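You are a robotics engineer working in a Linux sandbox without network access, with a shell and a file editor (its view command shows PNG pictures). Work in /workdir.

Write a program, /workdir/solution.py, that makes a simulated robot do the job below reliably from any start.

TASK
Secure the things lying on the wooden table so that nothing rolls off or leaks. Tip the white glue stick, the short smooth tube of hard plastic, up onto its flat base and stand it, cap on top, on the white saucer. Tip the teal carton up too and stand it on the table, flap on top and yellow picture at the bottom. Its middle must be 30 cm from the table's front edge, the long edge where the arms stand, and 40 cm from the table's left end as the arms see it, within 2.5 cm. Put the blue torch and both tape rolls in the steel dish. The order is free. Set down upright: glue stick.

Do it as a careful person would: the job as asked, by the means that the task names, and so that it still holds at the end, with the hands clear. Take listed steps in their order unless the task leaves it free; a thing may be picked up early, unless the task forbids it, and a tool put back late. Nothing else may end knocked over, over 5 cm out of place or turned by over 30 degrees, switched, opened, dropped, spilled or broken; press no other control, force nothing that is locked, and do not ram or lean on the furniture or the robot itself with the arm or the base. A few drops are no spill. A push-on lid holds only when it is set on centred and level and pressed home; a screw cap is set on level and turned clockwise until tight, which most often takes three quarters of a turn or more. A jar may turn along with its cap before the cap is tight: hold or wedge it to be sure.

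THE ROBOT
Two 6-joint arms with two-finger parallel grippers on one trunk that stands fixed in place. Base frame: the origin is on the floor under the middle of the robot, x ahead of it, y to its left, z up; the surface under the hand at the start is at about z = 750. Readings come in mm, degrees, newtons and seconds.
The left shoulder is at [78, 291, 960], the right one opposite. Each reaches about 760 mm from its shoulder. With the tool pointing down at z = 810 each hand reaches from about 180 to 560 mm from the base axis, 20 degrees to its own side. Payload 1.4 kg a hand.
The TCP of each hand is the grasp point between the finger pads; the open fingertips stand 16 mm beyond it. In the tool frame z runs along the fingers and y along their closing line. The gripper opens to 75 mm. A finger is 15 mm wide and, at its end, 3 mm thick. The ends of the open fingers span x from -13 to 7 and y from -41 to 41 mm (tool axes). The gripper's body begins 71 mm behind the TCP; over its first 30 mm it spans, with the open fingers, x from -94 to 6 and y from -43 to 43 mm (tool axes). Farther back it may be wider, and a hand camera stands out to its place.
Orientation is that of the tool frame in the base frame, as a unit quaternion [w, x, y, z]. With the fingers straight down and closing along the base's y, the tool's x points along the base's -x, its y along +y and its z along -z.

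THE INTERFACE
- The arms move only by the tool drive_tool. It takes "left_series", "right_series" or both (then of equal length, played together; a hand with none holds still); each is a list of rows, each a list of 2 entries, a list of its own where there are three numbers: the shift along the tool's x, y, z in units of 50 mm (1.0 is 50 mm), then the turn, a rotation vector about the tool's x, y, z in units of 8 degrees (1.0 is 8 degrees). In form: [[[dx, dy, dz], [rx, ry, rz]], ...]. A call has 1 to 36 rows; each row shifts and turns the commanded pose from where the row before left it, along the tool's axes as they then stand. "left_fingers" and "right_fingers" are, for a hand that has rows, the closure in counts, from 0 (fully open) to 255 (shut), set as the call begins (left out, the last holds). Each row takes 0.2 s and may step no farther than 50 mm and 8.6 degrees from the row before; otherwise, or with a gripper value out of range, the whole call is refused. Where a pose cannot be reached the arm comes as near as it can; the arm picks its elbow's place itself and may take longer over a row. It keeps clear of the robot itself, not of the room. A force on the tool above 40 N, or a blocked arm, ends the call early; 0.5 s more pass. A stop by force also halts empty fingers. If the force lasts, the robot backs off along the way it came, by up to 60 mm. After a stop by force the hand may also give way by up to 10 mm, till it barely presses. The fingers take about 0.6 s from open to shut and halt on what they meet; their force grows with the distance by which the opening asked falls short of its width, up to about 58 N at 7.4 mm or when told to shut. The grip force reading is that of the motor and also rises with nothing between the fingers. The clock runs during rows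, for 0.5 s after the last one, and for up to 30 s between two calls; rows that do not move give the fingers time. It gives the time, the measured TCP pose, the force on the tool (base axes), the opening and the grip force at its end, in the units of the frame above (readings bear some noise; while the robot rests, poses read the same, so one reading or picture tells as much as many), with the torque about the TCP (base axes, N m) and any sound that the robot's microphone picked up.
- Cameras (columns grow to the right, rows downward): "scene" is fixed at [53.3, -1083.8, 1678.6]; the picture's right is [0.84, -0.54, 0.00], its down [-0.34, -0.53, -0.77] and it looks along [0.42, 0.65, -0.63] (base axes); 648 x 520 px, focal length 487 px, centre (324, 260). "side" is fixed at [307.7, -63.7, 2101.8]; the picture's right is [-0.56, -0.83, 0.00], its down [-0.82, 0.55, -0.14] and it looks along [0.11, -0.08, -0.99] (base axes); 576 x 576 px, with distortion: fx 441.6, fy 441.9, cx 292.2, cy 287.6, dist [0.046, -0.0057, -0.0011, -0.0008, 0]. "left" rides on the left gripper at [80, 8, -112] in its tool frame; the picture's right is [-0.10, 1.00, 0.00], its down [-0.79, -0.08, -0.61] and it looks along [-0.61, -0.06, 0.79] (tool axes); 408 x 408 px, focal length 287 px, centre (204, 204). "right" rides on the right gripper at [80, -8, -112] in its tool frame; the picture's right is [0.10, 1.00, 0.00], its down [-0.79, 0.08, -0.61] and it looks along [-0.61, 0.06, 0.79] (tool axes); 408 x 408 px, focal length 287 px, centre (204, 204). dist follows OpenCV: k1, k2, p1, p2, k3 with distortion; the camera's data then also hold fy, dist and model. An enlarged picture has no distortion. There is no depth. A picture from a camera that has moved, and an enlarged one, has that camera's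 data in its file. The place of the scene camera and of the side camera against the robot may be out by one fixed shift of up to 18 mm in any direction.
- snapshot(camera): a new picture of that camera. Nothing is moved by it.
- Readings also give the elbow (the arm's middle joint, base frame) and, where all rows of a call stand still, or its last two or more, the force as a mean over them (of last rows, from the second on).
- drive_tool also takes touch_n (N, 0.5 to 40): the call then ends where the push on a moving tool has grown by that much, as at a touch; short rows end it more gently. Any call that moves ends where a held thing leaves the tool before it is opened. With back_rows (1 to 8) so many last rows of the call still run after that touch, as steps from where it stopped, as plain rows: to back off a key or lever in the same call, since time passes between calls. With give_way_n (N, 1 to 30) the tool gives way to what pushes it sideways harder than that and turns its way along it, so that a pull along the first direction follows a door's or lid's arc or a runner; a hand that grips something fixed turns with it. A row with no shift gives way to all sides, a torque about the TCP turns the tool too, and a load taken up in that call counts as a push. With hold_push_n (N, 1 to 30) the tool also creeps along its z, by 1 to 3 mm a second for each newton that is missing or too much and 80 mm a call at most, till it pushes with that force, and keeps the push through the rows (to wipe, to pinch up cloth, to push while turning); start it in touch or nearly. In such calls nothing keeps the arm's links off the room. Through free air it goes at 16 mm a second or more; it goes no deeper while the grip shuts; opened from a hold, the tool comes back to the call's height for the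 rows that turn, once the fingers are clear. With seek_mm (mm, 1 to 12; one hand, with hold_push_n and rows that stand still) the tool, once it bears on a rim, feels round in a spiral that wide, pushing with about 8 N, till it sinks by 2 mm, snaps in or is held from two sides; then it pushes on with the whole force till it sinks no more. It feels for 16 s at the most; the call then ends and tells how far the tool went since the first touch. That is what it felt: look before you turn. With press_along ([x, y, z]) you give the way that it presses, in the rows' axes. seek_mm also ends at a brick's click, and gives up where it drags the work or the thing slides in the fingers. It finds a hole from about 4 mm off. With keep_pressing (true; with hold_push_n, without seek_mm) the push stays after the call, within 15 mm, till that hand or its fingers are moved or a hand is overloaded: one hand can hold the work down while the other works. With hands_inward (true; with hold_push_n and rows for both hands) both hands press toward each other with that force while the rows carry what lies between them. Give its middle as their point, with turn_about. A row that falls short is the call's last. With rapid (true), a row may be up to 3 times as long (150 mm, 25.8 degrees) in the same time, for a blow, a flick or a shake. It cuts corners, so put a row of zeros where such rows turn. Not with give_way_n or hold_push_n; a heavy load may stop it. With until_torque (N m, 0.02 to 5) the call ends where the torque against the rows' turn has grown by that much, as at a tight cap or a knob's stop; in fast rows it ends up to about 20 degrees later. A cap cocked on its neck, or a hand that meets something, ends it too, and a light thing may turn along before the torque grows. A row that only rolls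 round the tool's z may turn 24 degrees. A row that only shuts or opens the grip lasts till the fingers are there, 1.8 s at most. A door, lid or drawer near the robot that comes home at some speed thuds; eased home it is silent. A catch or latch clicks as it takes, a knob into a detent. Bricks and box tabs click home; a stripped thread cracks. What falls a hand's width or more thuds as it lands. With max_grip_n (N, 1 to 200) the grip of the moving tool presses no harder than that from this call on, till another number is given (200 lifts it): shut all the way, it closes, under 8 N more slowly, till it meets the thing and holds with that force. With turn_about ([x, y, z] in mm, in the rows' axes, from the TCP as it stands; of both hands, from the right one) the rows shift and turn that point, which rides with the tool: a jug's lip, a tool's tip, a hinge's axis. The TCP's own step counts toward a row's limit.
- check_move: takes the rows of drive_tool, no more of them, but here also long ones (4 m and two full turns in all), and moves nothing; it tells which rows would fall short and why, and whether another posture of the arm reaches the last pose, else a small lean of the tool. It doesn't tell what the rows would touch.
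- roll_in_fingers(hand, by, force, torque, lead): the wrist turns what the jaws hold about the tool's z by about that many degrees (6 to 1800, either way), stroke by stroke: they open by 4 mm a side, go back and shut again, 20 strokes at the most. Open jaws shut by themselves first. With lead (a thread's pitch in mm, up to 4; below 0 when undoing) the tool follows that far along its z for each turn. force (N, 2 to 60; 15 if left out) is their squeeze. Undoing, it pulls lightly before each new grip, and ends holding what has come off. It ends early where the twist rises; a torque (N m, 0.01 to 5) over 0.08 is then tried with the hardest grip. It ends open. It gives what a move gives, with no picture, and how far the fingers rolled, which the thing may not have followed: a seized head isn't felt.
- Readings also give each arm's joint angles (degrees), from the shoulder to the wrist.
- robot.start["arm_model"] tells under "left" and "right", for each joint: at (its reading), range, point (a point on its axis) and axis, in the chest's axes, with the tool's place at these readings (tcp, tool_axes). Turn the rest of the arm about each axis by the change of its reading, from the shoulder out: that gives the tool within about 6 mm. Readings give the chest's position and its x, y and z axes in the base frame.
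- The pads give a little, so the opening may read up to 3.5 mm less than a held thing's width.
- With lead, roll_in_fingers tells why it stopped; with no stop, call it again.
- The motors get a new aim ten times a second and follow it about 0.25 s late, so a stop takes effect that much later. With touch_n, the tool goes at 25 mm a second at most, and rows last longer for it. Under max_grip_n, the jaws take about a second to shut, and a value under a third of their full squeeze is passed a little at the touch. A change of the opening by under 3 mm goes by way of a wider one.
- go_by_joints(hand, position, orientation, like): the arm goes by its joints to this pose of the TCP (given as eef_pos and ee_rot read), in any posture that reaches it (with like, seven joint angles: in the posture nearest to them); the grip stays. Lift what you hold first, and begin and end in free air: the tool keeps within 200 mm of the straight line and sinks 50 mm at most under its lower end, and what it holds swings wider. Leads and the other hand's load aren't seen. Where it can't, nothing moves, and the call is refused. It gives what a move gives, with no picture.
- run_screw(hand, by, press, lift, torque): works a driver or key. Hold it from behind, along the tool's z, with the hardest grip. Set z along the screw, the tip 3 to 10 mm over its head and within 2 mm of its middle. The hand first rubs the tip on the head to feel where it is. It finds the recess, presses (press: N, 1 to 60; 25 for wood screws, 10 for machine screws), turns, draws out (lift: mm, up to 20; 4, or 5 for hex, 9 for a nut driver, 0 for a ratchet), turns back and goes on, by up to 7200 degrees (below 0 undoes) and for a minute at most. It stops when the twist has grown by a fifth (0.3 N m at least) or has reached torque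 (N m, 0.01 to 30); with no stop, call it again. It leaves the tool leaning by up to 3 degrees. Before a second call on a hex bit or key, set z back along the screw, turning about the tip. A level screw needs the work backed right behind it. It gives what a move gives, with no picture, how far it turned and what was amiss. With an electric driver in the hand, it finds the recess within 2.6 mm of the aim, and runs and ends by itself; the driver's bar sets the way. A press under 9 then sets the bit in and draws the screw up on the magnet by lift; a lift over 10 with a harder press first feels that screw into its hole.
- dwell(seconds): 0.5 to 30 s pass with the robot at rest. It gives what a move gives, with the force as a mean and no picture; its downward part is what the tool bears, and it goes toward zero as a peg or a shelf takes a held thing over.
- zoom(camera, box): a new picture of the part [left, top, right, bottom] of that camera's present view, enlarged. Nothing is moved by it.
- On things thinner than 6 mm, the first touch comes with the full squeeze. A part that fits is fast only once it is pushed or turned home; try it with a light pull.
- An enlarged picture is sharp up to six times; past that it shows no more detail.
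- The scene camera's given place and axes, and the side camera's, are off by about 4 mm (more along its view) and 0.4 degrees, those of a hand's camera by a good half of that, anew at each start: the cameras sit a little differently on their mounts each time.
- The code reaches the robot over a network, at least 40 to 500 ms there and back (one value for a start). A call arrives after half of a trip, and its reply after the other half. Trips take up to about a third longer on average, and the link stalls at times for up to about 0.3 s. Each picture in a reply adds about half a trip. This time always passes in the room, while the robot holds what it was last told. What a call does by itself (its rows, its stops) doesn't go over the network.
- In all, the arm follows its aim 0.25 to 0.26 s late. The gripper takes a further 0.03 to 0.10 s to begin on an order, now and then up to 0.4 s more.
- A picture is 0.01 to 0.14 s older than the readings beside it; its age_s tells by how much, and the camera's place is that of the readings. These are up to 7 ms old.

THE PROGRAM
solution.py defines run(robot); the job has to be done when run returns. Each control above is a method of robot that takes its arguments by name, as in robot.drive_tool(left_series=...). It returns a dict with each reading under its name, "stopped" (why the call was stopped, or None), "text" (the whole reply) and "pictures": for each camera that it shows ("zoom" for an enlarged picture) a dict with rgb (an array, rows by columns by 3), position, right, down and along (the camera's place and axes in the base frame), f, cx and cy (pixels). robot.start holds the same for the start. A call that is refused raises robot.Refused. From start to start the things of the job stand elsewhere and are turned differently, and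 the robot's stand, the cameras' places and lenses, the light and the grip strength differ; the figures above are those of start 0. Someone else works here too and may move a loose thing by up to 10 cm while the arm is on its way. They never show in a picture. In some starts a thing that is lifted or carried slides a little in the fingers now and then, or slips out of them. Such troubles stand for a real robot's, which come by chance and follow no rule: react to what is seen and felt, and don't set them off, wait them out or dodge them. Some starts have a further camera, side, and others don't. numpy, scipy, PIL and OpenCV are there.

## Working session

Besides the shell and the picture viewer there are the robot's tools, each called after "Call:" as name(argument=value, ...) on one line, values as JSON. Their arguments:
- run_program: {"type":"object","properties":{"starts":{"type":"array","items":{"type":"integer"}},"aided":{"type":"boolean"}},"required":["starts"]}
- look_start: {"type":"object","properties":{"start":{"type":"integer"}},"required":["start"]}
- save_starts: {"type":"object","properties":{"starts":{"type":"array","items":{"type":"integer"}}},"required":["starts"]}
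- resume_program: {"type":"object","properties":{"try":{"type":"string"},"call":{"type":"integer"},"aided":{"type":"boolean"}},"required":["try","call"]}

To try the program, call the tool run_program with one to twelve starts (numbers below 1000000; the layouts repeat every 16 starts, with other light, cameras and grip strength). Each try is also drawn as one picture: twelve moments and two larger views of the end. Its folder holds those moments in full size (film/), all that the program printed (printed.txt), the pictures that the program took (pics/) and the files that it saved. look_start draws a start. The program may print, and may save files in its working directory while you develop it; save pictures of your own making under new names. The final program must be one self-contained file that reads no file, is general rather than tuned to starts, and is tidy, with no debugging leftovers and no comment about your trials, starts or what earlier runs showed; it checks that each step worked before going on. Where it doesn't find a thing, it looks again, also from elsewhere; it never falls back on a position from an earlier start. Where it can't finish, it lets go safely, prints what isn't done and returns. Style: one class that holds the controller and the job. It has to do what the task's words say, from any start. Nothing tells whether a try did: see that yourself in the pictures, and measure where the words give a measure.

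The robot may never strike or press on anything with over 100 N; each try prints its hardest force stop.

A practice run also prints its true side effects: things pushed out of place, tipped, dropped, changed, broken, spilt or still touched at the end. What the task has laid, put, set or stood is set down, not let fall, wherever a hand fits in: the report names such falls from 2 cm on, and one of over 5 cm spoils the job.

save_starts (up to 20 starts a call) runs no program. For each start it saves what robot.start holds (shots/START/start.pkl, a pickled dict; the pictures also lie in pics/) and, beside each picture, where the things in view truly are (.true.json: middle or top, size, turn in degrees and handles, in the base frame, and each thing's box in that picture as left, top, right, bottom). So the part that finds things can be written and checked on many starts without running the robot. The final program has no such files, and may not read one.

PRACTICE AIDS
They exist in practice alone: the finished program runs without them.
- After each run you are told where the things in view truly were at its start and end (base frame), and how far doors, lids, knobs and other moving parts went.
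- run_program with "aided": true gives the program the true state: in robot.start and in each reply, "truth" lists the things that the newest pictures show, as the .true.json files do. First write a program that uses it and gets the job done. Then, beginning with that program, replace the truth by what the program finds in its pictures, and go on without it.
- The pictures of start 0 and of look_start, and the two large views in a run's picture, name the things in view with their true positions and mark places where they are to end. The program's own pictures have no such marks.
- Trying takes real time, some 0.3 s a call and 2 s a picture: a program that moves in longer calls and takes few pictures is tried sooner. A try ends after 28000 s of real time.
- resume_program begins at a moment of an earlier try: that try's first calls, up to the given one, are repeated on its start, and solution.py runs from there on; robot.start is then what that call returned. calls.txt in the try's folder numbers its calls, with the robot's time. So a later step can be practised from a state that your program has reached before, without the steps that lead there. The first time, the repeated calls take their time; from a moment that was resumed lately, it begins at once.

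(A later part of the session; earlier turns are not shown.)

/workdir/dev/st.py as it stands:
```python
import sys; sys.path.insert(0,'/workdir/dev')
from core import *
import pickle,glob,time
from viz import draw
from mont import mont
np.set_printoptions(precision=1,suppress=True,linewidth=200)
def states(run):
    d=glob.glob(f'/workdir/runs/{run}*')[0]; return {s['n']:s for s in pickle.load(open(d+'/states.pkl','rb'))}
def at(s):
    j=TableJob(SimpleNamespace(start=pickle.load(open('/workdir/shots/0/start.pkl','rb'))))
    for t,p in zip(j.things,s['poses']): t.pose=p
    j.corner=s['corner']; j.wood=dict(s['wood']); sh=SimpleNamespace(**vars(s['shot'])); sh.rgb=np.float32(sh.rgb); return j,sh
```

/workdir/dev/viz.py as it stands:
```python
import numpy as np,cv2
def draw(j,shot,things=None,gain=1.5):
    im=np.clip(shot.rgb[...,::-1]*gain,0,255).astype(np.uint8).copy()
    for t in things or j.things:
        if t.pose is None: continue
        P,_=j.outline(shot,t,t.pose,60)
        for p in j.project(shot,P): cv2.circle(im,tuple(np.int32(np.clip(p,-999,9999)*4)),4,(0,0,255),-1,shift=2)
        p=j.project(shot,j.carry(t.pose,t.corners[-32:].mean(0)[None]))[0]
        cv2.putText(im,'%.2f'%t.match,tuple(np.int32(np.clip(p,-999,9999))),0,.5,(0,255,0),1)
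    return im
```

```bash
cd /workdir; ls runs; cat runs/008_start5/dbg.txt | cut -c1-200 | head -200
```

```text
002_start5
003_start5
006_start37
007_start5
008_start5
009_start0
009_start1
009_start10
009_start11
009_start12
009_start2
009_start3
009_start4
009_start6
009_start7
009_start8
009_start9
[37 t=114 cpu=22] corner [250.4 347.8 750. ] -0.19 sights 11
[37 t=114 cpu=22] left [-0.2 -0.1 -0.6 -2.1 -2.4  1.8 -6.2  3.5 -0.5  1.7  0.6  0.7 -0.1 -0.1 -0.1] 2
[37 t=114 cpu=22] right [ 0.3  0.2 -0.3  3.8  1.5  1.2 17.6 -4.1  0.7  2.6 -1.2 -3.4  0.1 -0.1  0.1] 2
[37 t=114 cpu=23]   search scene dish [ 368.2 -261.9  750. ] 0.87
[37 t=114 cpu=23]   search scene saucer [548.3 137.6 750. ] 1.0
[37 t=114 cpu=25]   search scene carton [403.6  -2.8 771. ] 0.8
[37 t=114 cpu=25]   search scene torch [371.6 200.9 767. ] 0.81
[37 t=114 cpu=27]   search scene glue stick [313.1 115.1 760. ] 1.0
[37 t=114 cpu=28]   search scene tape roll [279.2  40.2 762.5] 0.85
[37 t=114 cpu=28]   search scene tape roll [336.2 -63.2 768. ] 0.77
[37 t=114 cpu=29] torch r goal v0.96 lean 32>32 [ 381. -260.  777.]
[38 t=128 cpu=29]   fingers 75.0 -> 74.9 0.0
[41 t=143 cpu=29]   travel right [  73.3   69.1   44.5   52.7  119.3 -109.8] miss [ 0.2 -0.2  0.3 -0.1 -0.2  0.2]
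[42 t=143 cpu=29]   confirm right torch [369.7 201.6 767. ] d [-1.9  0.7] 1.0 0.81
[43 t=145 cpu=29]   fingers 49.3 -> 49.0 0.1
[44 t=147 cpu=29]   straight [350.8 201.4 796.9] miss [ 0.2 -2.5 -1.6] F [0.  4.4 1.4] w 49.0
[45 t=148 cpu=29]   settle [ 0.2 -2.5 -1.6] -> [-1.9  0.7  1.4] [0.1 0.1 0.2] calls 1 bias [ 0.   0.2 -0.7  0.3 -0.   0.1]
[46 t=150 cpu=29]   straight [350.8 201.4 772.9] miss [-0.3  0.6  2.4] F [-1.9 -7.3  1.3] w 49.0
[47 t=152 cpu=29]   settle [-0.3  0.6  2.4] -> [-0.7  0.6  0.2] [ 0.1  0.1 -0. ] calls 1 bias [ 0.   0.3 -0.4 -0.  -0.  -0.1]
[48 t=154 cpu=29]   fingers 0.0 -> 28.7 26.0
[49 t=156 cpu=29]   straight [350.8 201.4 820.9] miss [-1.1 -3.4 -9.9] F [ 2.6 10.8 -3.8] w 28.7
[50 t=161 cpu=29]   travel right [ 31.2  37.9 102.4  55.4 114.8 -53.2] miss [-0.   0.9 -0.4 -0.2 -0.7  0.1]
[51 t=161 cpu=30]   confirm right dish [ 364.3 -266.4  750. ] d [-4.  -4.6] 2.0 0.81
[52 t=164 cpu=30]   straight [ 381.4 -240.6  798. ] miss [ 0.1  2.1 -3.2] F [0.8 0.7 0.3] w 28.7
[54 t=167 cpu=30]   settle [ 0.1  2.1 -3.2] -> [-1.1  0.3 -0.8] [ 0.2  0.5 -0.3] calls 2 bias [ 0.   0.2 -0.4  0.5  0.8  0.1]
[55 t=168 cpu=30]   straight [ 381.4 -240.6  794. ] miss [-1.5  0.7 -2.3] F [-0.1  1.1  0.4] w 28.7
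[56 t=170 cpu=30]   straight [ 381.4 -240.6  791. ] miss [-0.6 -0.8  0.2] F [-2.7 -2.2  1.6] w 28.7
[57 t=171 cpu=30]   straight [ 381.4 -240.6  788. ] miss [-0.5  0.4  2.4] F [-1.  -1.1  1.7] w 28.7
[58 t=173 cpu=30]   straight [ 381.4 -240.6  785. ] miss [ 0.4 -0.1  4.1] F [-2.   0.   4.4] w 28.7
[59 t=174 cpu=30]   straight [ 381.4 -240.6  782. ] miss [0.6 0.  6.8] F [-3.  -0.9  5.5] w 28.7
[60 t=176 cpu=30]   straight [ 381.9 -240.6  788.8] miss [-0.5 -0.4  2.3] F [-3.  -1.8  1.3] w 28.7
[61 t=177 cpu=30]   fingers 37.3 -> 37.5 0.1
[62 t=180 cpu=30]   straight [ 381.5 -241.8  839.6] miss [ 0.1 -0.5 -0.2] F [ 1.   1.  -1.7] w 37.5
[63 t=181 cpu=30]   fingers 75.0 -> 74.7 0.0
[64 t=181 cpu=30]   confirm right torch [ 372.6 -257.1  777.1] d [-8.   2.5] 6.2 0.43
[65 t=187 cpu=30]   travel right [-10.  -5. 100.  80.  90.   0.] miss [-0.1  0.1 -1.   0.8  0.9  0.1]
[71 t=193 cpu=31]   confirm scene saucer [548.3 137.6 750. ] d [-0. -0.] 0.0 1.0
[71 t=193 cpu=31]   confirm scene carton [403.5  -2.5 771. ] d [-0.   0.3] -0.0 0.8
[71 t=193 cpu=31]   confirm scene glue stick [313.1 115.1 760. ] d [ 0. -0.] 0.0 1.0
[71 t=193 cpu=31]   confirm scene tape roll [279.2  40.6 762.5] d [0.  0.4] 0.0 0.8
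[71 t=193 cpu=31]   confirm scene tape roll [336.3 -63.5 768. ] d [ 0.  -0.3] -0.1 0.79
[71 t=193 cpu=31]   confirm scene dish [ 371.8 -261.4  750. ] d [3.6 0.5] -2.3 0.83
[71 t=193 cpu=31]   search scene torch [ 383.9 -354.3  767. ] 0.07
[71 t=193 cpu=33] tape  r goal v1.33 lean 5>5 [ 343. -286.  769.]
[72 t=200 cpu=33]   fingers 75.0 -> 74.7 0.1
[74 t=210 cpu=33]   travel right [ 61.4  39.1  87.9  44.7  86.1 -29.5] miss [ 0.1 -0.   0.1  0.  -0.1  0.2]
[75 t=210 cpu=34]   confirm right tape roll [276.8  43.2 762.5] d [-2.4  2.6] 0.0 0.99
[76 t=212 cpu=34]   fingers 56.0 -> 55.2 0.2
[77 t=214 cpu=34]   straight [276.8  43.2 798.5] miss [-0.6  0.2  0.7] F [ 0.2 -0.2  2.3] w 55.2
[77 t=214 cpu=34]   settle [-0.6  0.2  0.7] -> [-0.6  0.2  0.7] [ 0.  -0.   0.2] calls 0 bias [0. 0. 0. 0. 0. 0.]
[78 t=216 cpu=34]   straight [276.8  43.2 774.5] miss [-0.8 -2.  -0.2] F [-0.5 -0.3  1.1] w 55.2
[79 t=217 cpu=34]   settle [-0.8 -2.  -0.2] -> [-0.3  0.5  0.5] [-0.1  0.1  0.3] calls 1 bias [ 0.   0.2 -0.5  0.3  0.1 -0. ]
[80 t=220 cpu=34]   fingers 0.0 -> 34.7 13.6
[81 t=222 cpu=34]   straight [276.8  43.2 822.5] miss [-0.  -0.  -2.5] F [-0.4  0.2 -1.8] w 34.7
[82 t=228 cpu=34]   travel right [  2.3  13.3 125.6  32.3  89.6  11.7] miss [ 0.1  0.3 -0.1  0.1  0.1  0.2]
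[83 t=228 cpu=34]   confirm right dish [ 369.8 -262.   750. ] d [-2.  -0.6] 0.4 0.94
[84 t=230 cpu=34]   straight [ 342.9 -285.6  796. ] miss [ 0.6  0.4 -0.9] F [-3.7  1.2  2.4] w 34.7
[84 t=230 cpu=34]   settle [ 0.6  0.4 -0.9] -> [ 0.6  0.4 -0.9] [0.  0.4 0.2] calls 0 bias [ 0.   0.2 -0.5  0.3  0.1 -0. ]
[85 t=232 cpu=34]   straight [ 342.9 -285.6  792. ] miss [ 0.7 -0.8 -0.1] F [-0.9  0.6  0.9] w 34.7
[86 t=233 cpu=34]   straight [ 342.9 -285.6  789. ] miss [2.7 0.9 2.3] F [ 1.6 -0.9 -0.5] w 34.7
[87 t=235 cpu=34]   straight [ 342.9 -285.6  786. ] miss [ 0.5 -0.7 -0.3] F [-0.3  0.   2. ] w 34.7
[88 t=236 cpu=34]   straight [ 342.9 -285.6  783. ] miss [0.5 0.4 2. ] F [-0.5 -1.   4.9] w 34.7
[89 t=238 cpu=34]   straight [ 342.9 -285.6  780. ] miss [ 0.9 -0.2  4.7] F [-0.5  0.1  7.6] w 34.7
[90 t=239 cpu=34]   straight [ 342.9 -285.6  777. ] miss [ 1.  -0.1  7.3] F [-0.6  0.3  9.3] w 34.7
[91 t=241 cpu=34]   straight [ 344.  -285.6  784.3] miss [ 0.3 -0.3  1.2] F [-1.6 -0.3  1.1] w 34.7
[92 t=242 cpu=34]   fingers 44.0 -> 43.9 0.0
[93 t=244 cpu=34]   straight [ 344.3 -286.4  833.6] miss [0.7 0.  0. ] F [ 0.6  1.2 -2.4] w 43.9
[94 t=246 cpu=34]   fingers 75.0 -> 74.7 0.2
[95 t=246 cpu=34]   confirm right tape roll [ 343.2 -281.6  769. ] d [0.3 4. ] 0.0 0.7
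[96 t=249 cpu=34]   travel right [-10.  -5. 100.  80.  90.   0.] miss [-0.1  0.  -0.1 -0.   0.   0. ]
[102 t=256 cpu=35]   confirm scene saucer [548.2 137.6 750. ] d [-0. -0.] 0.0 1.0
[102 t=256 cpu=35]   confirm scene carton [403.5  -2.7 771. ] d [-0.1 -0.2] -0.0 0.8
[102 t=256 cpu=35]   confirm scene glue stick [313.1 115.1 760. ] d [ 0. -0.] -0.0 1.0
[102 t=256 cpu=35]   confirm scene tape roll [336.3 -63.3 768. ] d [0.  0.2] -0.4 0.79
[102 t=256 cpu=35]   confirm scene dish [ 371.9 -258.5  750. ] d [0.1 2.9] 0.3 0.85
[102 t=256 cpu=36]   search scene torch [ 374.5 -350.9  767. ] 0.07
[102 t=256 cpu=36]   search scene tape roll [331.2 -85.6 762.5] 0.13
[102 t=256 cpu=38] tape  r goal v0.20 lean 20>20 [ 350. -225.  772.]
[103 t=262 cpu=38]   fingers 75.0 -> 74.7 0.2
[105 t=272 cpu=38]   travel right [ 41.2  20.2 118.   21.5  76.5 -36.5] miss [-0.  -0.2  0.4 -0.1 -0.3  0. ]
[106 t=272 cpu=38]   confirm right tape roll [333.2 -66.2 768. ] d [-3.1 -2.9] -4.8 0.45
[106 t=272 cpu=38] RECOVER
[107 t=274 cpu=38]   fingers 75.0 -> 74.7 0.0
[108 t=276 cpu=38]   straight [334.5 -64.  870.8] miss [-0.3 -0.6 -0.7] F [ 0.1 -0.2 -2.6] w 74.7
[109 t=281 cpu=38]   travel right [-10.  -5. 100.  80.  90.   0.] miss [ 0.2 -0.2  0.2 -0.2  0.1 -0.1]
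[115 t=287 cpu=39]   confirm scene saucer [548.2 137.6 750. ] d [-0. -0.] 0.0 1.0
[115 t=287 cpu=39]   confirm scene carton [403.5  -2.6 771. ] d [-0.  0.] -0.0 0.79
[115 t=287 cpu=39]   confirm scene glue stick [313.1 115.1 760. ] d [-0. -0.] -0.1 1.0
[115 t=287 cpu=39]   confirm scene tape roll [336.2 -63.3 768. ] d [-0. -0.] 0.8 0.8
[115 t=287 cpu=39]   confirm scene dish [ 372.1 -258.5  750. ] d [0.2 0. ] 0.3 0.84
[115 t=287 cpu=40]   search scene torch [ 374.4 -350.8  767. ] 0.07
[115 t=287 cpu=40]   search scene tape roll [330.7 -85.9 762.5] 0.12
[115 t=287 cpu=44] carto r stop v0.93 lean 0>0 [409. -13. 771.]
[116 t=296 cpu=44]   fingers 75.0 -> 74.7 0.1
[118 t=306 cpu=44]   travel right [ 46.4  52.6  65.2  58.4  88.5 -44.1] miss [ 0.2 -0.1  0.  -0.3 -0.1  0.1]
[119 t=306 cpu=44]   confirm right carton [403.3  -0.6 771. ] d [-0.2  2. ] 0.8 0.8
[120 t=308 cpu=44]   fingers 75.0 -> 74.7 0.0
[121 t=310 cpu=44]   straight [403.3  -0.6 795. ] miss [1.4 1.  1.5] F [-0.2  0.3  1.2] w 74.7
[121 t=310 cpu=44]   settle [1.4 1.  1.5] -> [1.4 1.  1.5] [ 0.1 -0.1 -0.1] calls 0 bias [0. 0. 0. 0. 0. 0.]
[122 t=312 cpu=44]   straight [403.3  -0.6 771. ] miss [-0.4 -0.   1.5] F [ 0.7 -0.3  1.3] w 74.7
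[122 t=312 cpu=44]   settle [-0.4 -0.   1.5] -> [-0.4 -0.   1.5] [ 0.2 -0.  -0.1] calls 0 bias [0. 0. 0. 0. 0. 0.]
[123 t=314 cpu=44]   fingers 0.0 -> 57.4 26.4
[124 t=316 cpu=44]   straight [403.3  -0.6 819. ] miss [-2.4 -1.9 -7.9] F [-0.1 -0.5 -3.9] w 57.4
[125 t=319 cpu=44]   travel right [ 46.5  46.9  75.7  53.6  88.5 -74.3] miss [-0.2  0.9  0.1 -0.1 -0.4 -0.1]
[126 t=321 cpu=44]   straight [409.2 -12.7 786. ] miss [-2.2  0.6 -3.3] F [0.3 0.4 0.3] w 57.4
[129 t=326 cpu=44]   settle [-2.2  0.6 -3.3] -> [ 0.8  0.1 -0.3] [ 0.  -0.  -0.1] calls 3 bias [-0.  -0.7 -0.1 -0.1  0.4 -0. ]
[130 t=327 cpu=44]   straight [409.2 -12.7 782. ] miss [1.5 2.  2. ] F [0.1 1.  0.1] w 57.4
[131 t=328 cpu=44]   straight [409.2 -12.7 779. ] miss [2.  1.7 2.4] F [ 3.1  3.1 -0.4] w 57.4
[132 t=330 cpu=44]   straight [409.2 -12.7 776. ] miss [0.  0.6 1.4] F [-3.7 -5.9  1.2] w 57.4
[133 t=331 cpu=44]   straight [409.2 -12.7 773. ] miss [1.2 0.6 2.9] F [-2.3 -2.4  0.8] w 57.4
[134 t=333 cpu=44]   straight [409.2 -12.7 770. ] miss [1.4 1.4 2.8] F [-0.4 -0.7  0. ] w 57.4
[135 t=334 cpu=44]   straight [409.2 -12.7 767. ] miss [1.9 2.1 5. ] F [-2.3 -2.   1. ] w 57.4
[136 t=336 cpu=44]   straight [409.2 -12.7 764. ] miss [2.3 1.7 7.7] F [-0.8 -0.6  1.7] w 57.4
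[137 t=337 cpu=44]   straight [411.5 -11.1 771.7] miss [ 0.7 -0.7  1.1] F [ 0.5  0.4 -0.4] w 57.4
[138 t=338 cpu=44]   fingers 75.0 -> 74.9 0.1
[139 t=340 cpu=44]   straight [412.5 -11.5 820.9] miss [1.1 0.3 3.1] F [-3.5 -4.3 -1.3] w 74.9
[140 t=342 cpu=44]   fingers 75.0 -> 74.9 0.2
[141 t=342 cpu=44]   confirm right carton [411.1  -9.9 771. ] d [1.9 2.9] -0.1 0.73
[142 t=349 cpu=44]   travel right [-10.  -5. 100.  80.  90.   0.] miss [ 0.  -0.3 -0.1 -0.   0.7  0.1]
[148 t=355 cpu=45]   confirm scene saucer [548.2 137.6 750. ] d [-0. -0.] 0.0 1.0
[148 t=355 cpu=45]   confirm scene carton [411.6 -12.  771. ] d [ 0.5 -2.2] -0.5 0.74
[148 t=355 cpu=45]   confirm scene glue stick [313.1 115.1 760. ] d [ 0. -0.] -0.0 1.0
[148 t=355 cpu=45]   confirm scene tape roll [336.3 -63.4 768. ] d [ 0.1 -0.1] -1.7 0.8
[148 t=355 cpu=46]   confirm scene dish [ 372.1 -258.5  750. ] d [-0.1 -0. ] -0.2 0.85
[148 t=355 cpu=46]   search scene torch [ 383.6 -354.3  767. ] 0.07
[148 t=355 cpu=46]   search scene tape roll [330.9 -85.8 762.5] 0.13
[148 t=355 cpu=49] tape  r goal v0.48 lean 5>5 [ 350. -230.  775.]
[149 t=362 cpu=49]   fingers 75.0 -> 74.9 0.0
[151 t=372 cpu=49]   travel right [ 45.2  29.9 103.2  38.8  85.8 -33.2] miss [-0.  -0.   0.3  0.1 -0.   0.2]
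[152 t=372 cpu=49]   confirm right tape roll [334.1 -67.2 768. ] d [-2.2 -3.8] 3.6 0.56
[153 t=374 cpu=49]   fingers 56.0 -> 56.2 0.0
[154 t=376 cpu=49]   straight [334.1 -67.2 798.5] miss [-0.6  0.6 -1.1] F [0.8 2.3 2. ] w 56.2
[154 t=376 cpu=49]   settle [-0.6  0.6 -1.1] -> [-0.6  0.6 -1.1] [0.1 0.3 0. ] calls 0 bias [0. 0. 0. 0. 0. 0.]
[155 t=378 cpu=49]   straight [334.1 -67.2 774.5] miss [ 0.1 -1.4 -0.4] F [2.4 2.7 0.9] w 56.2
[155 t=378 cpu=49]   settle [ 0.1 -1.4 -0.4] -> [ 0.1 -1.4 -0.4] [ 0.1 -0.  -0.1] calls 0 bias [0. 0. 0. 0. 0. 0.]
[156 t=380 cpu=49]   fingers 0.0 -> 34.5 13.5
[157 t=383 cpu=49]   straight [334.1 -67.2 822.5] miss [-1.3 -0.6 -0.7] F [-0.2 -1.2 -2.2] w 34.5
[158 t=387 cpu=49]   travel right [ 13.5  16.3 121.6  33.3  89.7  12.6] miss [ 0.1  0.2 -0.  -0.1  0.2  0.2]
[159 t=387 cpu=49]   confirm right dish [ 370.1 -260.6  750. ] d [-2.  -2.1] 1.9 0.86
[160 t=390 cpu=49]   straight [ 349.7 -230.1  796.1] miss [-3.3  1.2  3.4] F [-1.5  1.4  7.9] w 34.1
[164 t=396 cpu=49]   settle [-3.3  1.2  3.4] -> [-3.4  0.   0.8] [0.1 0.8 0.2] calls 4 bias [-0.2  0.7  0.3 -2.   1.2 -0.1]
[165 t=397 cpu=49]   straight [ 349.7 -230.1  792.1] miss [-0.8 -2.7 -6.5] F [ 2.2  0.4 -1.2] w 34.0
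[166 t=398 cpu=49]   straight [ 349.7 -230.1  789.1] miss [ 0.5 -3.4 -3.2] F [-2.2 -0.5 -2.3] w 34.0
[167 t=400 cpu=49]   straight [ 349.7 -230.1  786.1] miss [ 1.5 -2.2 -3.8] F [-3.8 -0.4  1.2] w 34.0
[168 t=401 cpu=49]   straight [ 349.7 -230.1  783.1] miss [ 1.6 -2.4 -0.6] F [-1.9 -0.1  2. ] w 34.0
[169 t=403 cpu=49]   straight [ 349.7 -230.1  780.1] miss [ 1.5 -2.1  1.7] F [-1.  -1.   8.1] w 34.0
[170 t=404 cpu=49]   straight [ 349.7 -230.1  777.1] miss [ 1.5 -2.9  4.1] F [-0.7  0.6  9.1] w 34.0
[171 t=406 cpu=49]   straight [ 349.7 -230.1  774.1] miss [ 2.5 -2.1  5.8] F [-0.5  0.  10.8] w 34.1
[172 t=407 cpu=49]   straight [ 352.2 -232.2  779.9] miss [ 0.9 -1.3  0.9] F [-2.2 -0.2  5. ] w 34.0
[173 t=409 cpu=49]   fingers 44.0 -> 44.1 0.0
[174 t=411 cpu=49]   straight [ 355.  -233.2  828.7] miss [ 5.2 -1.1 -4.8] F [-2.5  0.  -2.4] w 44.1
[175 t=412 cpu=49]   fingers 75.0 -> 75.0 0.1
[176 t=412 cpu=50]   confirm right tape roll [ 355.7 -235.1  774.6] d [ 6.1 -4.9] 18.0 0.72
[177 t=416 cpu=50]   travel right [-10.  -5. 100.  80.  90.   0.] miss [-0.2  0.6  0.5 -1.9  1.2 -0.2]
[183 t=422 cpu=50]   confirm scene saucer [548.2 137.6 750. ] d [-0. -0.] 0.0 1.0
[183 t=422 cpu=50]   confirm scene carton [411.5 -11.8 771. ] d [-0.1  0.2] 0.1 0.72
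[183 t=422 cpu=51]   confirm scene glue stick [313.1 115.1 760. ] d [-0. -0.] 0.0 1.0
[183 t=422 cpu=51]   confirm scene dish [ 378.2 -259.6  750. ] d [ 6.1 -1.1] -4.0 0.85
[183 t=422 cpu=51]   search scene torch None 0.0
[183 t=422 cpu=51]   search scene tape roll None 0.0
[183 t=422 cpu=51]   search scene tape roll None 0.0
[183 t=422 cpu=52] carto r goal v1.40 lean 20>70 [549. -53. 821.]
[184 t=427 cpu=52]   fingers 75.0 -> 75.0 0.0
[186 t=439 cpu=52]   travel right [ 52.6  57.   62.9  64.7 106.9 -66.4] miss [ 0.1 -0.4  0.6 -1.  -0.3 -0. ]
[187 t=439 cpu=52]   confirm right carton [409.4  -9.5 771. ] d [-2.1  2.4] 0.5 0.67
[188 t=441 cpu=52]   fingers 75.0 -> 75.0 0.1
[189 t=442 cpu=52]   straight [409.4  -9.5 795.4] miss [-1.1  1.7  0.1] F [1.9 1.6 1.9] w 75.0
[189 t=442 cpu=52]   settle [-1.1  1.7  0.1] -> [-1.1  1.7  0.1] [ 0.4 -0.1  0.1] calls 0 bias [0. 0. 0. 0. 0. 0.]
[190 t=444 cpu=52]   straight [409.4  -9.5 771.4] miss [-0.1  0.2  1. ] F [-0.1  0.   1.7] w 75.0
[190 t=444 cpu=52]   settle [-0.1  0.2  1. ] -> [-0.1  0.2  1. ] [ 0.4  0.  -0.1] calls 0 bias [0. 0. 0. 0. 0. 0.]
[191 t=446 cpu=52]   fingers 0.0 -> 54.1 20.8
[192 t=449 cpu=52]   straight [409.4  -9.5 819.4] miss [-2.  -1.3 -8.7] F [ 1.5  3.2 -4.4] w 54.0
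[193 t=456 cpu=52]   travel right [ 43.   54.5  66.8  36.9 157.7  69.8] miss [-0.1  0.3  0.6  0.  -1.4 -0.2]
[194 t=459 cpu=52]   straight [548.8 -52.9 836. ] miss [-5.1 -0.2 -9. ] F [-0.9 -0.9 -0.6] w 54.0
[198 t=464 cpu=52]   settle [-5.1 -0.2 -9. ] -> [-0.7 -0.1 -2.7] [-0.1  0.2  0.1] calls 4 bias [-0.  -0.9 -0.5 -0.6  1.4 -0.1]
[199 t=466 cpu=52]   straight [548.8 -52.9 832. ] miss [2.  1.4 1.6] F [-1.6 -1.1 -0.8] w 54.0
[200 t=467 cpu=52]   straight [548.8 -52.9 829. ] miss [1.  2.3 4.8] F [ 1.3  0.9 -0.4] w 54.0
[201 t=468 cpu=52]   straight [548.8 -52.9 826. ] miss [ 1.1 -0.4  2.3] F [ 0.2  1.7 -0.5] w 54.0
[202 t=470 cpu=52]   straight [548.8 -52.9 823. ] miss [0.7 2.4 5.1] F [-4.2 -6.5  0.3] w 54.0
[203 t=471 cpu=52]   straight [549.4 -50.5 828.1] miss [1.3 0.2 1.4] F [-0.5 -0.2 -1.3] w 54.0
[204 t=473 cpu=52]   fingers 75.0 -> 75.0 0.0
[205 t=475 cpu=52]   straight [511.5 -17.2 848.7] miss [ 3.9  2.4 12.8] F [ -5.1 -11.2   1.3] w 75.0
[206 t=477 cpu=52]   fingers 75.0 -> 75.0 0.1
[207 t=477 cpu=52]   confirm right carton [553.4 -52.2 821. ] d [4.3 1. ] -9.5 0.4
[208 t=483 cpu=52]   travel right [-10.  -5. 100.  80.  90.   0.] miss [-0.3 -0.8  0.3 -0.5  1.2 -0.3]
[214 t=490 cpu=53]   confirm scene saucer [548.2 137.6 750. ] d [-0. -0.] 0.0 1.0
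[214 t=490 cpu=53]   confirm scene glue stick [313.1 115.1 760. ] d [-0. -0.] 0.1 1.0
[214 t=490 cpu=53]   confirm scene dish [ 378.2 -259.6  750. ] d [ 0.1 -0. ] 0.0 0.85
[214 t=490 cpu=53]   confirm scene carton [552.1 -49.  821. ] d [3.  4.2] 2.7 0.62
[214 t=490 cpu=56]   search scene carton [552.3 -49.  821. ] 0.58
[214 t=490 cpu=56]   search scene torch None 0.0
[214 t=490 cpu=56]   search scene tape roll None 0.0
[214 t=490 cpu=56]   search scene tape roll None 0.0
[214 t=490 cpu=60] glue  l stop v0.91 lean 0>0 [350. 107. 760.]
[215 t=500 cpu=60]   fingers 75.0 -> 75.2 0.1
[217 t=508 cpu=60]   travel left [ 32.6  27.4 110.3  45.3  92.4  30.4] miss [-0.4  0.1 -0.2  0.1 -0.1 -0.1]
[218 t=508 cpu=60]   confirm left glue stick [314.9 114.4 760. ] d [ 1.7 -0.6] -0.3 1.0
[219 t=510 cpu=60]   fingers 40.0 -> 40.0 0.1
[220 t=512 cpu=60]   straight [308.9 114.5 792. ] miss [-1.6  2.2 -0.4] F [-0.6  1.3  1.4] w 40.0
[222 t=515 cpu=60]   settle [-1.6  2.2 -0.4] -> [ 0.2 -0.9  0.2] [-0.  -0.1 -0.1] calls 2 bias [ 0.3  0.   0.  -0.   0.1  0.2]
```

```bash
cd /workdir; cat dev/t27.py; cat dev/t28.py; cat dev/t22.py; cat dev/t21.py; cat shots/5/pics/*scene*.true.json | head -c 3000
```

```text
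import sys; sys.path.insert(0,'dev')
from t22 import *
import os
S=sorted(map(int,os.listdir('shots')),key=lambda s:(s%16,s))
def hidden(j,eye,side,q,front):
    tool,mot=j.forward(side,q); sign=SIDES[side]
    pan,lift=np.radians(q[:2]); out=np.cos(pan)*X-sign*np.sin(pan)*Y; sh=np.array([60,300*sign,960.]); el=sh+20*out+UPPER_ARM*(np.sin(lift)*out+np.cos(lift)*Z)
    P=np.vstack([np.linspace(sh-80*Z,sh,3),np.linspace(sh,el,8),np.linspace(el,mot[0],8),mot]); R=np.full(len(P),48.)
    H=j.carry(tool,j.hand_points(75)); P=np.r_[P,H]; R=np.r_[R,np.full(len(H),12.)]
    G=np.stack(np.meshgrid(np.arange(front,front+350,10),np.arange(-380,380,10),[750]),-1).reshape(-1,3)
    d=G-eye; d/=np.linalg.norm(d,axis=1,keepdims=True)
    return (np.linalg.norm(np.cross(d[:,None],(P-eye)[None]),axis=-1)<R).any(1).mean()
C=[PARKED,np.array([-140,-25,80,80,90,0.]),np.array([-100,-60,130,80,90,0.]),np.array([-140,0,80,80,90,0.]),np.array([-100,10,40,80,90,0.])]
last=None
for s in S:
    j=setup(s); eye=np.array(j.robot.start['pictures']['scene']['position'])
    if last is None: print(j.low,j.high)
    h=[[round(100*hidden(j,eye,side,q,j.corner[0,3])) for q in C] for side in SIDES]
    if np.max(h)>0 or s<16: print(s%16,s,eye,h)
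    last=s
from st import *
S=states('008'); ims=[]
for n in (3,7,16,26,29):
    s=S[n]; j,sh=at(s); m=s['move']; t=[t for t in j.things if t.name==m['name']][0]; sh.hidden=sh.hidden[:3]
    tool=s['tool'][m['side']]; p0=tool@np.linalg.inv(m['grasp']); A=tool[:3,:3][:,[0,2,1]]
    for dx,dz,r in ((0,0,0),(0,0,8),(0,0,-8),(6,0,0),(0,6,0),(-5,-5,6)):
        p=j.nudge(p0,np.r_[A@[dx,dz,0],A[:,2]*r]); m0=j.contrasts(sh,j.canvas(sh,t),t,p,np.zeros((1,3)),3.5,96)[0]
        p,mt=j.refine(sh,t,p,axes=A,measure=j.contrasts)
        print(n,t.name,(dx,dz,r),round(m0,2),'->',(p-p0)[:3,3]@A,j.turn_of(p@np.linalg.inv(p0))@A,round(mt,2))
        if r==0 and dx==dz==0: ims.append(draw(j,sh,[SimpleNamespace(**{**vars(t),'pose':p,'match':mt})]))
for n in (30,31):
    j,sh=at(S[n]); t=j.stick; p0=j.pose([548,138,795.8]); c=j.canvas(sh,t)
    p,mt=j.refine(sh,t,p0,measure=j.contrasts); print(n,p[:3,3],mt,j.cap_first(sh,p)[1],j.cap_first(sh,p)[0][2,2])
    print(' lying',max(j.refine(sh,t,j.pose([548+a,138+b,770],h*Z)@t.rests[0],measure=j.contrasts)[1] for h in range(0,180,20) for a in(-15,0,15) for b in(-15,0,15)))
j,sh=at(S[27]); t=j.stick; print('empty',j.refine(sh,t,p0,measure=j.contrasts)[1],max(j.refine(sh,t,j.pose([548+a,138+b,770],h*Z)@t.rests[0],measure=j.contrasts)[1] for h in range(0,180,20) for a in(-15,0,15) for b in(-15,0,15)))
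cv2.imwrite('/workdir/pics/t.png',mont(ims,5,(380,380)))
import sys; sys.path.insert(0,'dev')
from core import *
import pickle,glob,time
from t21 import setup
from viz import draw
from mont import mont
np.set_printoptions(precision=0,suppress=True,linewidth=200)
def load(s):
    st,o=pickle.load(open(glob.glob(f'runs/*_start{s}/ov.pkl')[0],'rb')); o.rgb=np.float32(o.rgb)
    j=TableJob(SimpleNamespace(start=st)); return j,o
if __name__=='__main__':
  for s in map(int,sys.argv[1:]):
    j,o=load(s); T=setup(s); j.find_corner(o); out=f'{s}: c{(j.corner-T.corner)[:2,3]}'
    for t,u in zip(j.things,T.things):
        ok=j.find(o,t)
        if not ok: out+=f' {t.name} LOST'; continue
        if t in j.rolls: u=min(T.rolls,key=lambda u:np.linalg.norm(u.pose-t.pose))
        d=(t.pose-u.pose)[:2,3]-(j.corner-T.corner)[:2,3]
        out+=f' {t.name[:3]}{d}{t.match:.2f}'+('' if t.pose[:3,2]@u.pose[:3,2]>0.98 else ' WRONG')
    p,m=j.search(o,j.stick,lambda P:np.linalg.norm(P-j.stick.pose[:3,3],axis=-1)>50); out+=f' | 2nd stick {m:.2f}'
    p,m=j.search(o,j.rolls[0],lambda P:np.all([np.linalg.norm(P-r.pose[:3,3],axis=-1)>40 for r in j.rolls],0)); out+=f' roll {m:.2f}'
    print(out,flush=True); cv2.imwrite(f'pics/ov{s}.jpg',draw(j,o))
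import sys; sys.path.insert(0,'dev')
from core import *
import pickle,json,time
np.set_printoptions(precision=0,suppress=True,linewidth=200)
def setup(s):
    d=pickle.load(open(f'shots/{s}/start.pkl','rb')); j=TableJob(SimpleNamespace(start=d)); j.clutter=np.zeros((330,520),np.float32); R=[]
    for t in json.load(open(f'shots/{s}/pics/000_scene.true.json'))['things']+json.load(open(f'shots/{s}/pics/000_side.true.json'))['things']:
        n=t['name']; at=lambda th,c,y:setattr(th,'pose',j.pose([*c[:2],750],y*Z)@th.rests[0])
        if n=='table top': j.corner=j.pose(np.array(t['top'])+[-465,600,0])
        if 'centre' not in t: continue
        c=np.array(t['centre'])
        if n=='glue stick': at(j.stick,c-[4.25,0,0],180)
        if n=='saucer': at(j.saucer,c,0)
        if n=='steel dressing dish': at(j.dish,c,t['yaw'])
        if n=='pocket torch': at(j.torch,c,t['yaw'])
        if n=='cough syrup carton': at(j.carton,c,90)
        if n=='plaster tape roll' and tuple(c) not in R: at(j.rolls[len(R)],c,0); R.append(tuple(c))
        if 'corners' in t: cv2.fillConvexPoly(j.clutter,np.int32((np.array(t['corners'])[:,1::-1]-MAP[1::-1])/2),t['top_z']+10)
    return j
if __name__=='__main__':
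  for s in map(int,sys.argv[1:]):
    j=setup(s); out=f'{s}:'; t0=time.time()
    for t in [j.torch,*j.rolls,j.carton,j.stick]:
        for k in range(4):
            m=j.plan(t)
            if m is None: out+=f' {t.name[:5]} NONE'; break
            a=t.pose@m.grasp; lean=np.degrees(np.arccos(-a[2,2]))*np.sign(-a[2,0])
            out+=f' {t.name[:3]}:{m.side[0]}{m.value:.2f}/{lean:.0f}'+('' if m.final else f'>{m.goal[:2,3]}')
            t.pose=m.goal
            if m.final:
                if t in j.rolls+[j.torch]: out+=str((np.linalg.inv(j.dish.pose)@t.pose)[:3,3])
                break
    print(out,'%.0fs'%(time.time()-t0))
{"time_s": 0.0, "things": [{"name": "glue stick", "centre": [314.0, 118.0, 760.0], "size": [20.0, 20.0, 73.0], "yaw": -90.0, "tilt": 90, "foot_top_z": [749.0, 771.0], "box": [361, 332, 392, 347]}, {"name": "saucer", "top": [543.0, 140.0, 755.0], "size": [57.0, 57.0], "yaw": -179.0}, {"name": "cough syrup carton", "centre": [400.0, 1.0, 771.0], "size": [58.0, 42.0, 142.0], "yaw": 0.0, "tilt": 90, "foot_top_z": [750.0, 792.0], "box": [304, 251, 346, 324]}, {"name": "table top", "top": [715.0, -250.0, 750.0], "size": [1160.0, 430.0], "yaw": -90.0}, {"name": "pocket torch", "centre": [366.0, 204.0, 767.0], "size": [130.0, 36.0, 36.0], "yaw": 0.0, "tilt": 2, "foot_top_z": [746.0, 787.0], "box": [324, 371, 401, 402]}, {"name": "dressing dish", "top": [364.0, -257.0, 754.0], "size": [110.0, 66.0], "yaw": 82.0}, {"name": "plaster tape roll", "centre": [275.0, 43.0, 762.0], "size": [36.0, 36.0, 25.0], "yaw": 98.0, "tilt": 0, "foot_top_z": [750.0, 775.0], "box": [383, 290, 402, 311]}, {"name": "plaster tape roll", "centre": [332.0, -63.0, 762.0], "size": [36.0, 36.0, 25.0], "yaw": 73.0, "tilt": 0, "foot_top_z": [750.0, 775.0], "box": [344, 249, 362, 270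]}, {"name": "glue stick cap", "centre": [282.0, 118.0, 760.0], "size": [20.0, 20.0, 26.0], "yaw": -90.0, "tilt": 90, "foot_top_z": [749.0, 771.0], "box": [391, 330, 406, 343]}, {"name": "torch switch", "centre": [369.0, 204.0, 784.0], "moves": "slides", "axis": [1.0, 0.0, 0.04], "now": 0.0, "shut_open": [0.0, 8.0], "box": [357, 378, 366, 385]}, {"name": "carton flap", "centre": [400.0, 73.0, 771.0], "handles": [[400.0, 73.0, 790.0]], "moves": "turns", "axis": [-1.0, 0.0, 0.0], "pivot": [400.0, 72.0, 750.0], "now": -0.0, "shut_open": [0.0, 88.0], "box": [315, 313, 346, 329]}, {"name": "steel dressing dish", "centre": [364.0, -257.0, 769.0], "size": [184.0, 109.0, 39.0], "yaw": 82.0, "tilt": 0, "foot_top_z": [750.0, 789.0], "box": [295, 152, 347, 219]}, {"name": "saucer", "centre": [543.0, 140.0, 759.0], "size": [120.0, 120.0, 18.0], "yaw": -179.0, "tilt": 0, "foot_top_z": [750.0, 768.0], "box": [224, 338, 292, 400]}, {"name": "long wrapped bandage", "centre": [566.0, -266.0, 762.0], "corners": [[607.0, -220.0, 765.0], [585.0, -207.0, 760.0], [526.0, -312.0, 760.0], [548.0, -324.0, 760.0]], "top_z": 775.0, "box": [210, 175, 245, 224]}]}
```

```bash
cd /workdir; sed -n 200,300p runs/008_start5/dbg.txt | cut -c1-170; ls runs/008_start5; cat dev/viz.py
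```

```text
[222 t=515 cpu=60]   settle [-1.6  2.2 -0.4] -> [ 0.2 -0.9  0.2] [-0.  -0.1 -0.1] calls 2 bias [ 0.3  0.   0.  -0.   0.1  0.2]
[223 t=517 cpu=60]   straight [308.9 114.5 768. ] miss [0.3 0.3 0.6] F [ 0.2 -0.6  2.6] w 40.0
[223 t=517 cpu=60]   settle [0.3 0.3 0.6] -> [0.3 0.3 0.6] [-0.1 -0.1  0.1] calls 0 bias [ 0.3  0.   0.  -0.   0.1  0.2]
[224 t=520 cpu=60]   fingers 0.0 -> 19.5 15.9
[225 t=522 cpu=60]   straight [308.9 114.5 816. ] miss [-0.4 -0.6 -0.4] F [-2.2  3.2 -1.5] w 19.5
[226 t=524 cpu=60]   travel left [32.  34.6 98.5 49.8 92.4 14.8] miss [ 0.1 -0.1  0.1  0.2 -0.   0.2]
[227 t=526 cpu=60]   straight [343.8 109.  783. ] miss [-0.8  0.   1.2] F [-0.7  0.   1.4] w 19.5
[227 t=526 cpu=60]   settle [-0.8  0.   1.2] -> [-0.8  0.   1.2] [0.2 0.1 0. ] calls 0 bias [ 0.3  0.   0.  -0.   0.1  0.2]
[228 t=528 cpu=60]   straight [343.8 109.  779. ] miss [-0.8 -0.3  0.5] F [-1.8 -0.1  2.2] w 19.5
[229 t=529 cpu=60]   straight [343.8 109.  776. ] miss [-1.3  0.9  0.3] F [-0.9  0.3  0.7] w 19.5
[230 t=530 cpu=60]   straight [343.8 109.  773. ] miss [ 1.4 -1.7  1.3] F [-0.4 -0.3  1. ] w 19.5
[231 t=532 cpu=60]   straight [343.8 109.  770. ] miss [-0.9  0.5 -1.1] F [-1.7  1.4  0.3] w 19.5
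[232 t=533 cpu=60]   straight [343.8 109.  767. ] miss [-0.5 -0.8  0.3] F [-0.2  0.3  1.1] w 19.5
[233 t=535 cpu=60]   straight [343.8 109.  764. ] miss [-0.1 -0.1  3.1] F [ 1.3 -1.1  4. ] w 19.5
[234 t=536 cpu=60]   straight [343.8 109.  761. ] miss [-0.7 -1.   6.2] F [ 0.1 -0.7  5.3] w 19.5
[235 t=538 cpu=60]   straight [343.2 108.  767.2] miss [-0.1  0.3  0.3] F [ 0.2  0.3 -0.9] w 19.5
[236 t=540 cpu=60]   fingers 40.0 -> 39.7 0.1
[237 t=542 cpu=60]   straight [343.1 108.4 815.5] miss [-0.8  0.2 -0.7] F [ 0.8 -0.8 -2. ] w 39.7
[238 t=543 cpu=60]   fingers 75.0 -> 74.4 0.0
[239 t=543 cpu=60]   confirm left glue stick [350.6 105.2 760. ] d [ 1.  -2.3] 0.2 1.0
[240 t=547 cpu=60]   travel left [-10.  -5. 100.  80.  90.   0.] miss [ 0.1 -0.1  0.9 -0.2  0.3  0. ]
[246 t=553 cpu=61]   confirm scene saucer [548.2 137.6 750. ] d [-0. -0.] 0.0 1.0
[246 t=553 cpu=61]   confirm scene glue stick [348.9 105.8 760. ] d [-1.7  0.6] -0.1 1.0
[246 t=553 cpu=61]   confirm scene dish [ 378.1 -259.7  750. ] d [-0.1 -0.1] -0.2 0.85
[246 t=553 cpu=61]   confirm scene carton [552.1 -49.  821. ] d [0. 0.] -2.3 0.58
[246 t=553 cpu=64]   search scene carton [552.4 -49.  821. ] 0.6
[246 t=553 cpu=64]   search scene torch None 0.0
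[246 t=553 cpu=64]   search scene tape roll None 0.0
[246 t=553 cpu=64]   search scene tape roll None 0.0
[246 t=553 cpu=65] glue  r goal v1.36 lean 30>60 [548. 138. 796.]
[247 t=561 cpu=65]   fingers 75.0 -> 75.0 0.1
[249 t=574 cpu=65]   travel right [ 71.2  54.1  73.8  46.3 118.6 -95.2] miss [ 0.1 -0.1  0.3 -0.5 -0.2  0.1]
[250 t=574 cpu=65]   confirm right glue stick [346.8 107.9 760. ] d [-2.1  2.1] 0.6 0.98
[251 t=576 cpu=65]   fingers 40.0 -> 40.0 0.0
[252 t=577 cpu=65]   straight [341.  109.4 791.9] miss [-0.9  0.5 -0.8] F [-0.4 -3.7  2.1] w 40.0
[252 t=577 cpu=65]   settle [-0.9  0.5 -0.8] -> [-0.9  0.5 -0.8] [0.  0.2 0. ] calls 0 bias [0. 0. 0. 0. 0. 0.]
[253 t=579 cpu=65]   straight [341.  109.4 767.9] miss [ 0.2 -1.   1.5] F [-0.8 -1.1  2.4] w 39.8
[257 t=585 cpu=65]   settle [ 0.2 -1.   1.5] -> [ 1.5 -0.3  2.1] [ 0.  -0.6  0.1] calls 4 bias [-0.1  0.3  0.2 -0.9 -0.3 -0.2]
[258 t=588 cpu=65]   fingers 0.0 -> 20.2 15.6
[259 t=590 cpu=65]   straight [341.  109.4 815.9] miss [-0.3  1.  -5.3] F [ 1.1  5.4 -2.7] w 20.2
[260 t=598 cpu=65]   travel right [ 52.1  64.   52.2  12.7 131.9  31.7] miss [-0.1  0.6 -0.4 -0.6 -0.3 -0.1]
[261 t=598 cpu=65]   confirm right saucer [543.9 133.  750. ] d [-4.3 -4.6] 0.0 0.94
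[262 t=601 cpu=65]   STOP clock: 600.9 | left_eef_pos: [22.3, 506.5, 1189.4] | left_ee_rot: [-0.247, 0.708, -0.592, -0.296] | left_ft_force: [0.8, 0.4, 0.1] | left_torque
[262 t=601 cpu=65] RECOVER
[263 t=603 cpu=65]   straight [539.1 138.3 856.4] miss [-0.  -0.7 -2.6] F [-0.3  0.1 -2.5] w 20.2
[264 t=610 cpu=65]   travel right [ 71.5  54.1  73.9  46.1 118.6 -95.5] miss [-0.2 -0.7  0.5 -0.5  0.  -0.3]
[265 t=613 cpu=65]   straight [341.  109.4 782.9] miss [ 0.4 -1.6  0.9] F [-0.7 -1.3  1.6] w 20.2
[267 t=616 cpu=65]   settle [ 0.4 -1.6  0.9] -> [ 0.5 -0.5 -1. ] [-0.  -0.1  0. ] calls 2 bias [ 0.1  0.4 -0.4  0.2  0.1  0.1]
[268 t=617 cpu=65]   straight [341.  109.4 778.9] miss [0.7 0.6 0.1] F [-1.3 -5.3  0.8] w 20.2
[269 t=618 cpu=65]   straight [341.  109.4 775.9] miss [ 1.   0.3 -0.2] F [-0.2  0.   0.6] w 20.2
[270 t=620 cpu=65]   straight [341.  109.4 772.9] miss [1.1 0.8 0.2] F [-0.9 -6.7  1.4] w 20.2
[271 t=621 cpu=65]   straight [341.  109.4 769.9] miss [0.1 1.8 1.7] F [ 0.  -0.2  2. ] w 20.2
[272 t=623 cpu=65]   straight [341.  109.4 766.9] miss [1.6 1.  2.6] F [-1.2 -2.7  2.2] w 20.2
[273 t=624 cpu=65]   straight [341.  109.4 763.9] miss [0.1 2.1 5.3] F [-0.2 -1.5  3.9] w 20.2
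[274 t=625 cpu=65]   straight [341.1 111.5 769.1] miss [ 0.3 -1.1  0.9] F [-0.7 -3.4  0.3] w 20.2
[275 t=627 cpu=65]   fingers 40.0 -> 39.7 0.0
[276 t=629 cpu=65]   straight [341.8 110.7 818.2] miss [ 0.5  0.4 -2.3] F [-0.4 -3.3 -1.4] w 39.7
[277 t=637 cpu=66]   travel right [-10.  -5. 100.  80.  90.   0.] miss [-0.2  0.2 -0.6  0.2 -0.4 -0.2]
[283 t=643 cpu=66]   confirm scene saucer [548.2 137.6 750. ] d [-0. -0.] 0.0 1.0
[283 t=643 cpu=66]   confirm scene glue stick [349.1 103.6 760. ] d [ 2.2 -4.2] -0.1 1.0
[283 t=643 cpu=66]   confirm scene dish [ 378.1 -259.6  750. ] d [-0.   0.1] 0.1 0.84
[283 t=643 cpu=66]   confirm scene carton [552.4 -49.  821. ] d [-0.  0.] -0.0 0.63
[283 t=643 cpu=69]   search scene carton [552.3 -49.  821. ] 0.61
[283 t=643 cpu=69]   search scene torch None 0.0
[283 t=643 cpu=69]   search scene tape roll None 0.0
[283 t=643 cpu=69]   search scene tape roll None 0.0
[283 t=643 cpu=70] glue  l goal v1.33 lean 35>55 [548. 138. 796.]
[284 t=650 cpu=70]   fingers 75.0 -> 74.4 0.0
[286 t=659 cpu=70]   travel left [ 38.6  12.3 136.7   0.7 105.8  18. ] miss [ 0.7 -0.3  0.   0.4  0.1  0.9]
[287 t=659 cpu=70]   confirm left glue stick [349.4 103.6 760. ] d [ 0.4 -0. ] 0.1 0.99
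[288 t=661 cpu=70]   fingers 40.0 -> 39.9 0.0
[289 t=663 cpu=70]   straight [343.6 105.1 793.1] miss [-1.2 -1.9  0.4] F [-0.6 -2.1  1.6] w 39.9
[289 t=663 cpu=70]   settle [-1.2 -1.9  0.4] -> [-1.2 -1.9  0.4] [-0.4  0.3  0.3] calls 0 bias [0. 0. 0. 0. 0. 0.]
[290 t=665 cpu=70]   straight [343.6 105.1 769.1] miss [-1.5 -2.   0.3] F [-0.6  0.   2.5] w 39.9
[292 t=668 cpu=70]   settle [-1.5 -2.   0.3] -> [ 0.4 -0.4  0.3] [-0.2  0.1 -0.1] calls 2 bias [-0.4  0.   0.1 -0.3  0.  -0.6]
[293 t=671 cpu=70]   fingers 0.0 -> 19.3 15.9
[294 t=673 cpu=70]   straight [343.6 105.1 817.1] miss [ 1.4 -2.1  1.5] F [ 0.1  0.3 -5. ] w 19.3
[295 t=679 cpu=70]   travel left [-0.3 65.  60.  58.7 37.1 87.3] miss [-0.1  0.1  0.1 -0.2 -0.  -0.4]
[296 t=679 cpu=70]   confirm left saucer [549.6 136.1 750. ] d [ 1.5 -1.5] 0.0 0.91
[297 t=682 cpu=70]   straight [548.2 146.7 816.8] miss [ 1.5 -0.4  1.7] F [-2.9  0.5  1. ] w 19.3
[298 t=684 cpu=70]   settle [ 1.5 -0.4  1.7] -> [-0.4 -0.  -0.9] [-0.1 -0.4 -0. ] calls 1 bias [-0.4  0.3 -0.2  0.4 -0.  -0.6]
[299 t=685 cpu=70]   straight [548.2 146.7 812.8] miss [-1.4 -0.  -1.1] F [-3.2  0.5  1.3] w 19.3
[300 t=686 cpu=70]   straight [548.2 146.7 809.8] miss [-0.1 -0.6 -0.4] F [-2.9 -1.1  2.5] w 19.3
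[301 t=688 cpu=70]   straight [548.2 146.7 806.8] miss [-1.   0.3 -1.4] F [-4.2 -1.   1.2] w 19.3
[302 t=690 cpu=70]   straight [548.2 146.7 803.8] miss [-0.4 -0.   0. ] F [-4.  -0.3  2.4] w 19.3
[303 t=691 cpu=70]   straight [548.2 146.7 800.8] miss [-0.4 -0.6  3. ] F [-2.3 -0.3  2.2] w 19.3
[304 t=692 cpu=70]   straight [548.2 146.7 797.8] miss [ 1.5 -0.1  5.9] F [-4.9 -1.4  3.3] w 19.3
[305 t=694 cpu=70]   straight [549.7 146.6 803.7] miss [-0.2 -0.7  0.6] F [0.7 0.7 0.7] w 19.3
[306 t=696 cpu=70]   fingers 40.0 -> 40.2 0.1
[307 t=698 cpu=70]   straight [549.2 191.6 835.2] miss [-1.6 -1.1 -6.1] F [-3.8 -1.5  0.3] w 40.2
[308 t=699 cpu=70]   fingers 75.0 -> 75.2 0.1
[309 t=699 cpu=70]   confirm left glue stick [549.6 134.7 795.8] d [ 1.5 -2.9] 0.0 0.53
[310 t=705 cpu=70]   travel left [-10.  -5. 100.  80.  90.   0.] miss [-0.6  0.2  0.   0.2 -0.6 -0.5]
[316 t=711 cpu=71]   confirm scene saucer [548.2 137.6 750. ] d [-0. -0.] 0.0 1.0
[316 t=711 cpu=71]   confirm scene dish [ 378.2 -259.7  750. ] d [ 0. -0.] 0.0 0.85
[316 t=711 cpu=71]   confirm scene carton [552.4 -48.8 821. ] d [-0.   0.2] 0.4 0.61
[316 t=711 cpu=74]   search scene carton [552.4 -48.9 821. ] 0.61
[316 t=711 cpu=74]   search scene torch None 0.0
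[316 t=711 cpu=74]   confirm scene glue stick [549.9 123.9 795.8] d [  0.3 -10.8] 0.0 0.3
[316 t=711 cpu=77]   search scene glue stick [ 626.7 -326.9  760. ] 0.62
[316 t=711 cpu=77]   search scene tape roll None 0.0
calls.txt
d01_scene.jpg
d02_right.jpg
d03_right.jpg
d04_right.jpg
d05_scene.jpg
d06_right.jpg
d07_right.jpg
d08_right.jpg
d09_scene.jpg
d10_right.jpg
d11_scene.jpg
d12_right.jpg
d13_right.jpg
d14_scene.jpg
d15_right.jpg
d16_right.jpg
d17_right.jpg
d18_scene.jpg
d19_right.jpg
d20_right.jpg
d21_scene.jpg
d22_left.jpg
d23_left.jpg
d24_scene.jpg
d25_right.jpg
d26_right.jpg
d27_scene.jpg
d28_left.jpg
d29_left.jpg
d30_left.jpg
d31_scene.jpg
dbg.txt
film
film.png
log.pkl
pics
printed.txt
solution.py
states.pkl
import numpy as np,cv2
def draw(j,shot,things=None,gain=1.5):
    im=np.clip(shot.rgb[...,::-1]*gain,0,255).astype(np.uint8).copy()
    for t in things or j.things:
        if t.pose is None: continue
        P,_=j.outline(shot,t,t.pose,60)
        for p in j.project(shot,P): cv2.circle(im,tuple(np.int32(np.clip(p,-999,9999)*4)),4,(0,0,255),-1,shift=2)
        p=j.project(shot,j.carry(t.pose,t.corners[-32:].mean(0)[None]))[0]
        cv2.putText(im,'%.2f'%t.match,tuple(np.int32(np.clip(p,-999,9999))),0,.5,(0,255,0),1)
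    return im
```

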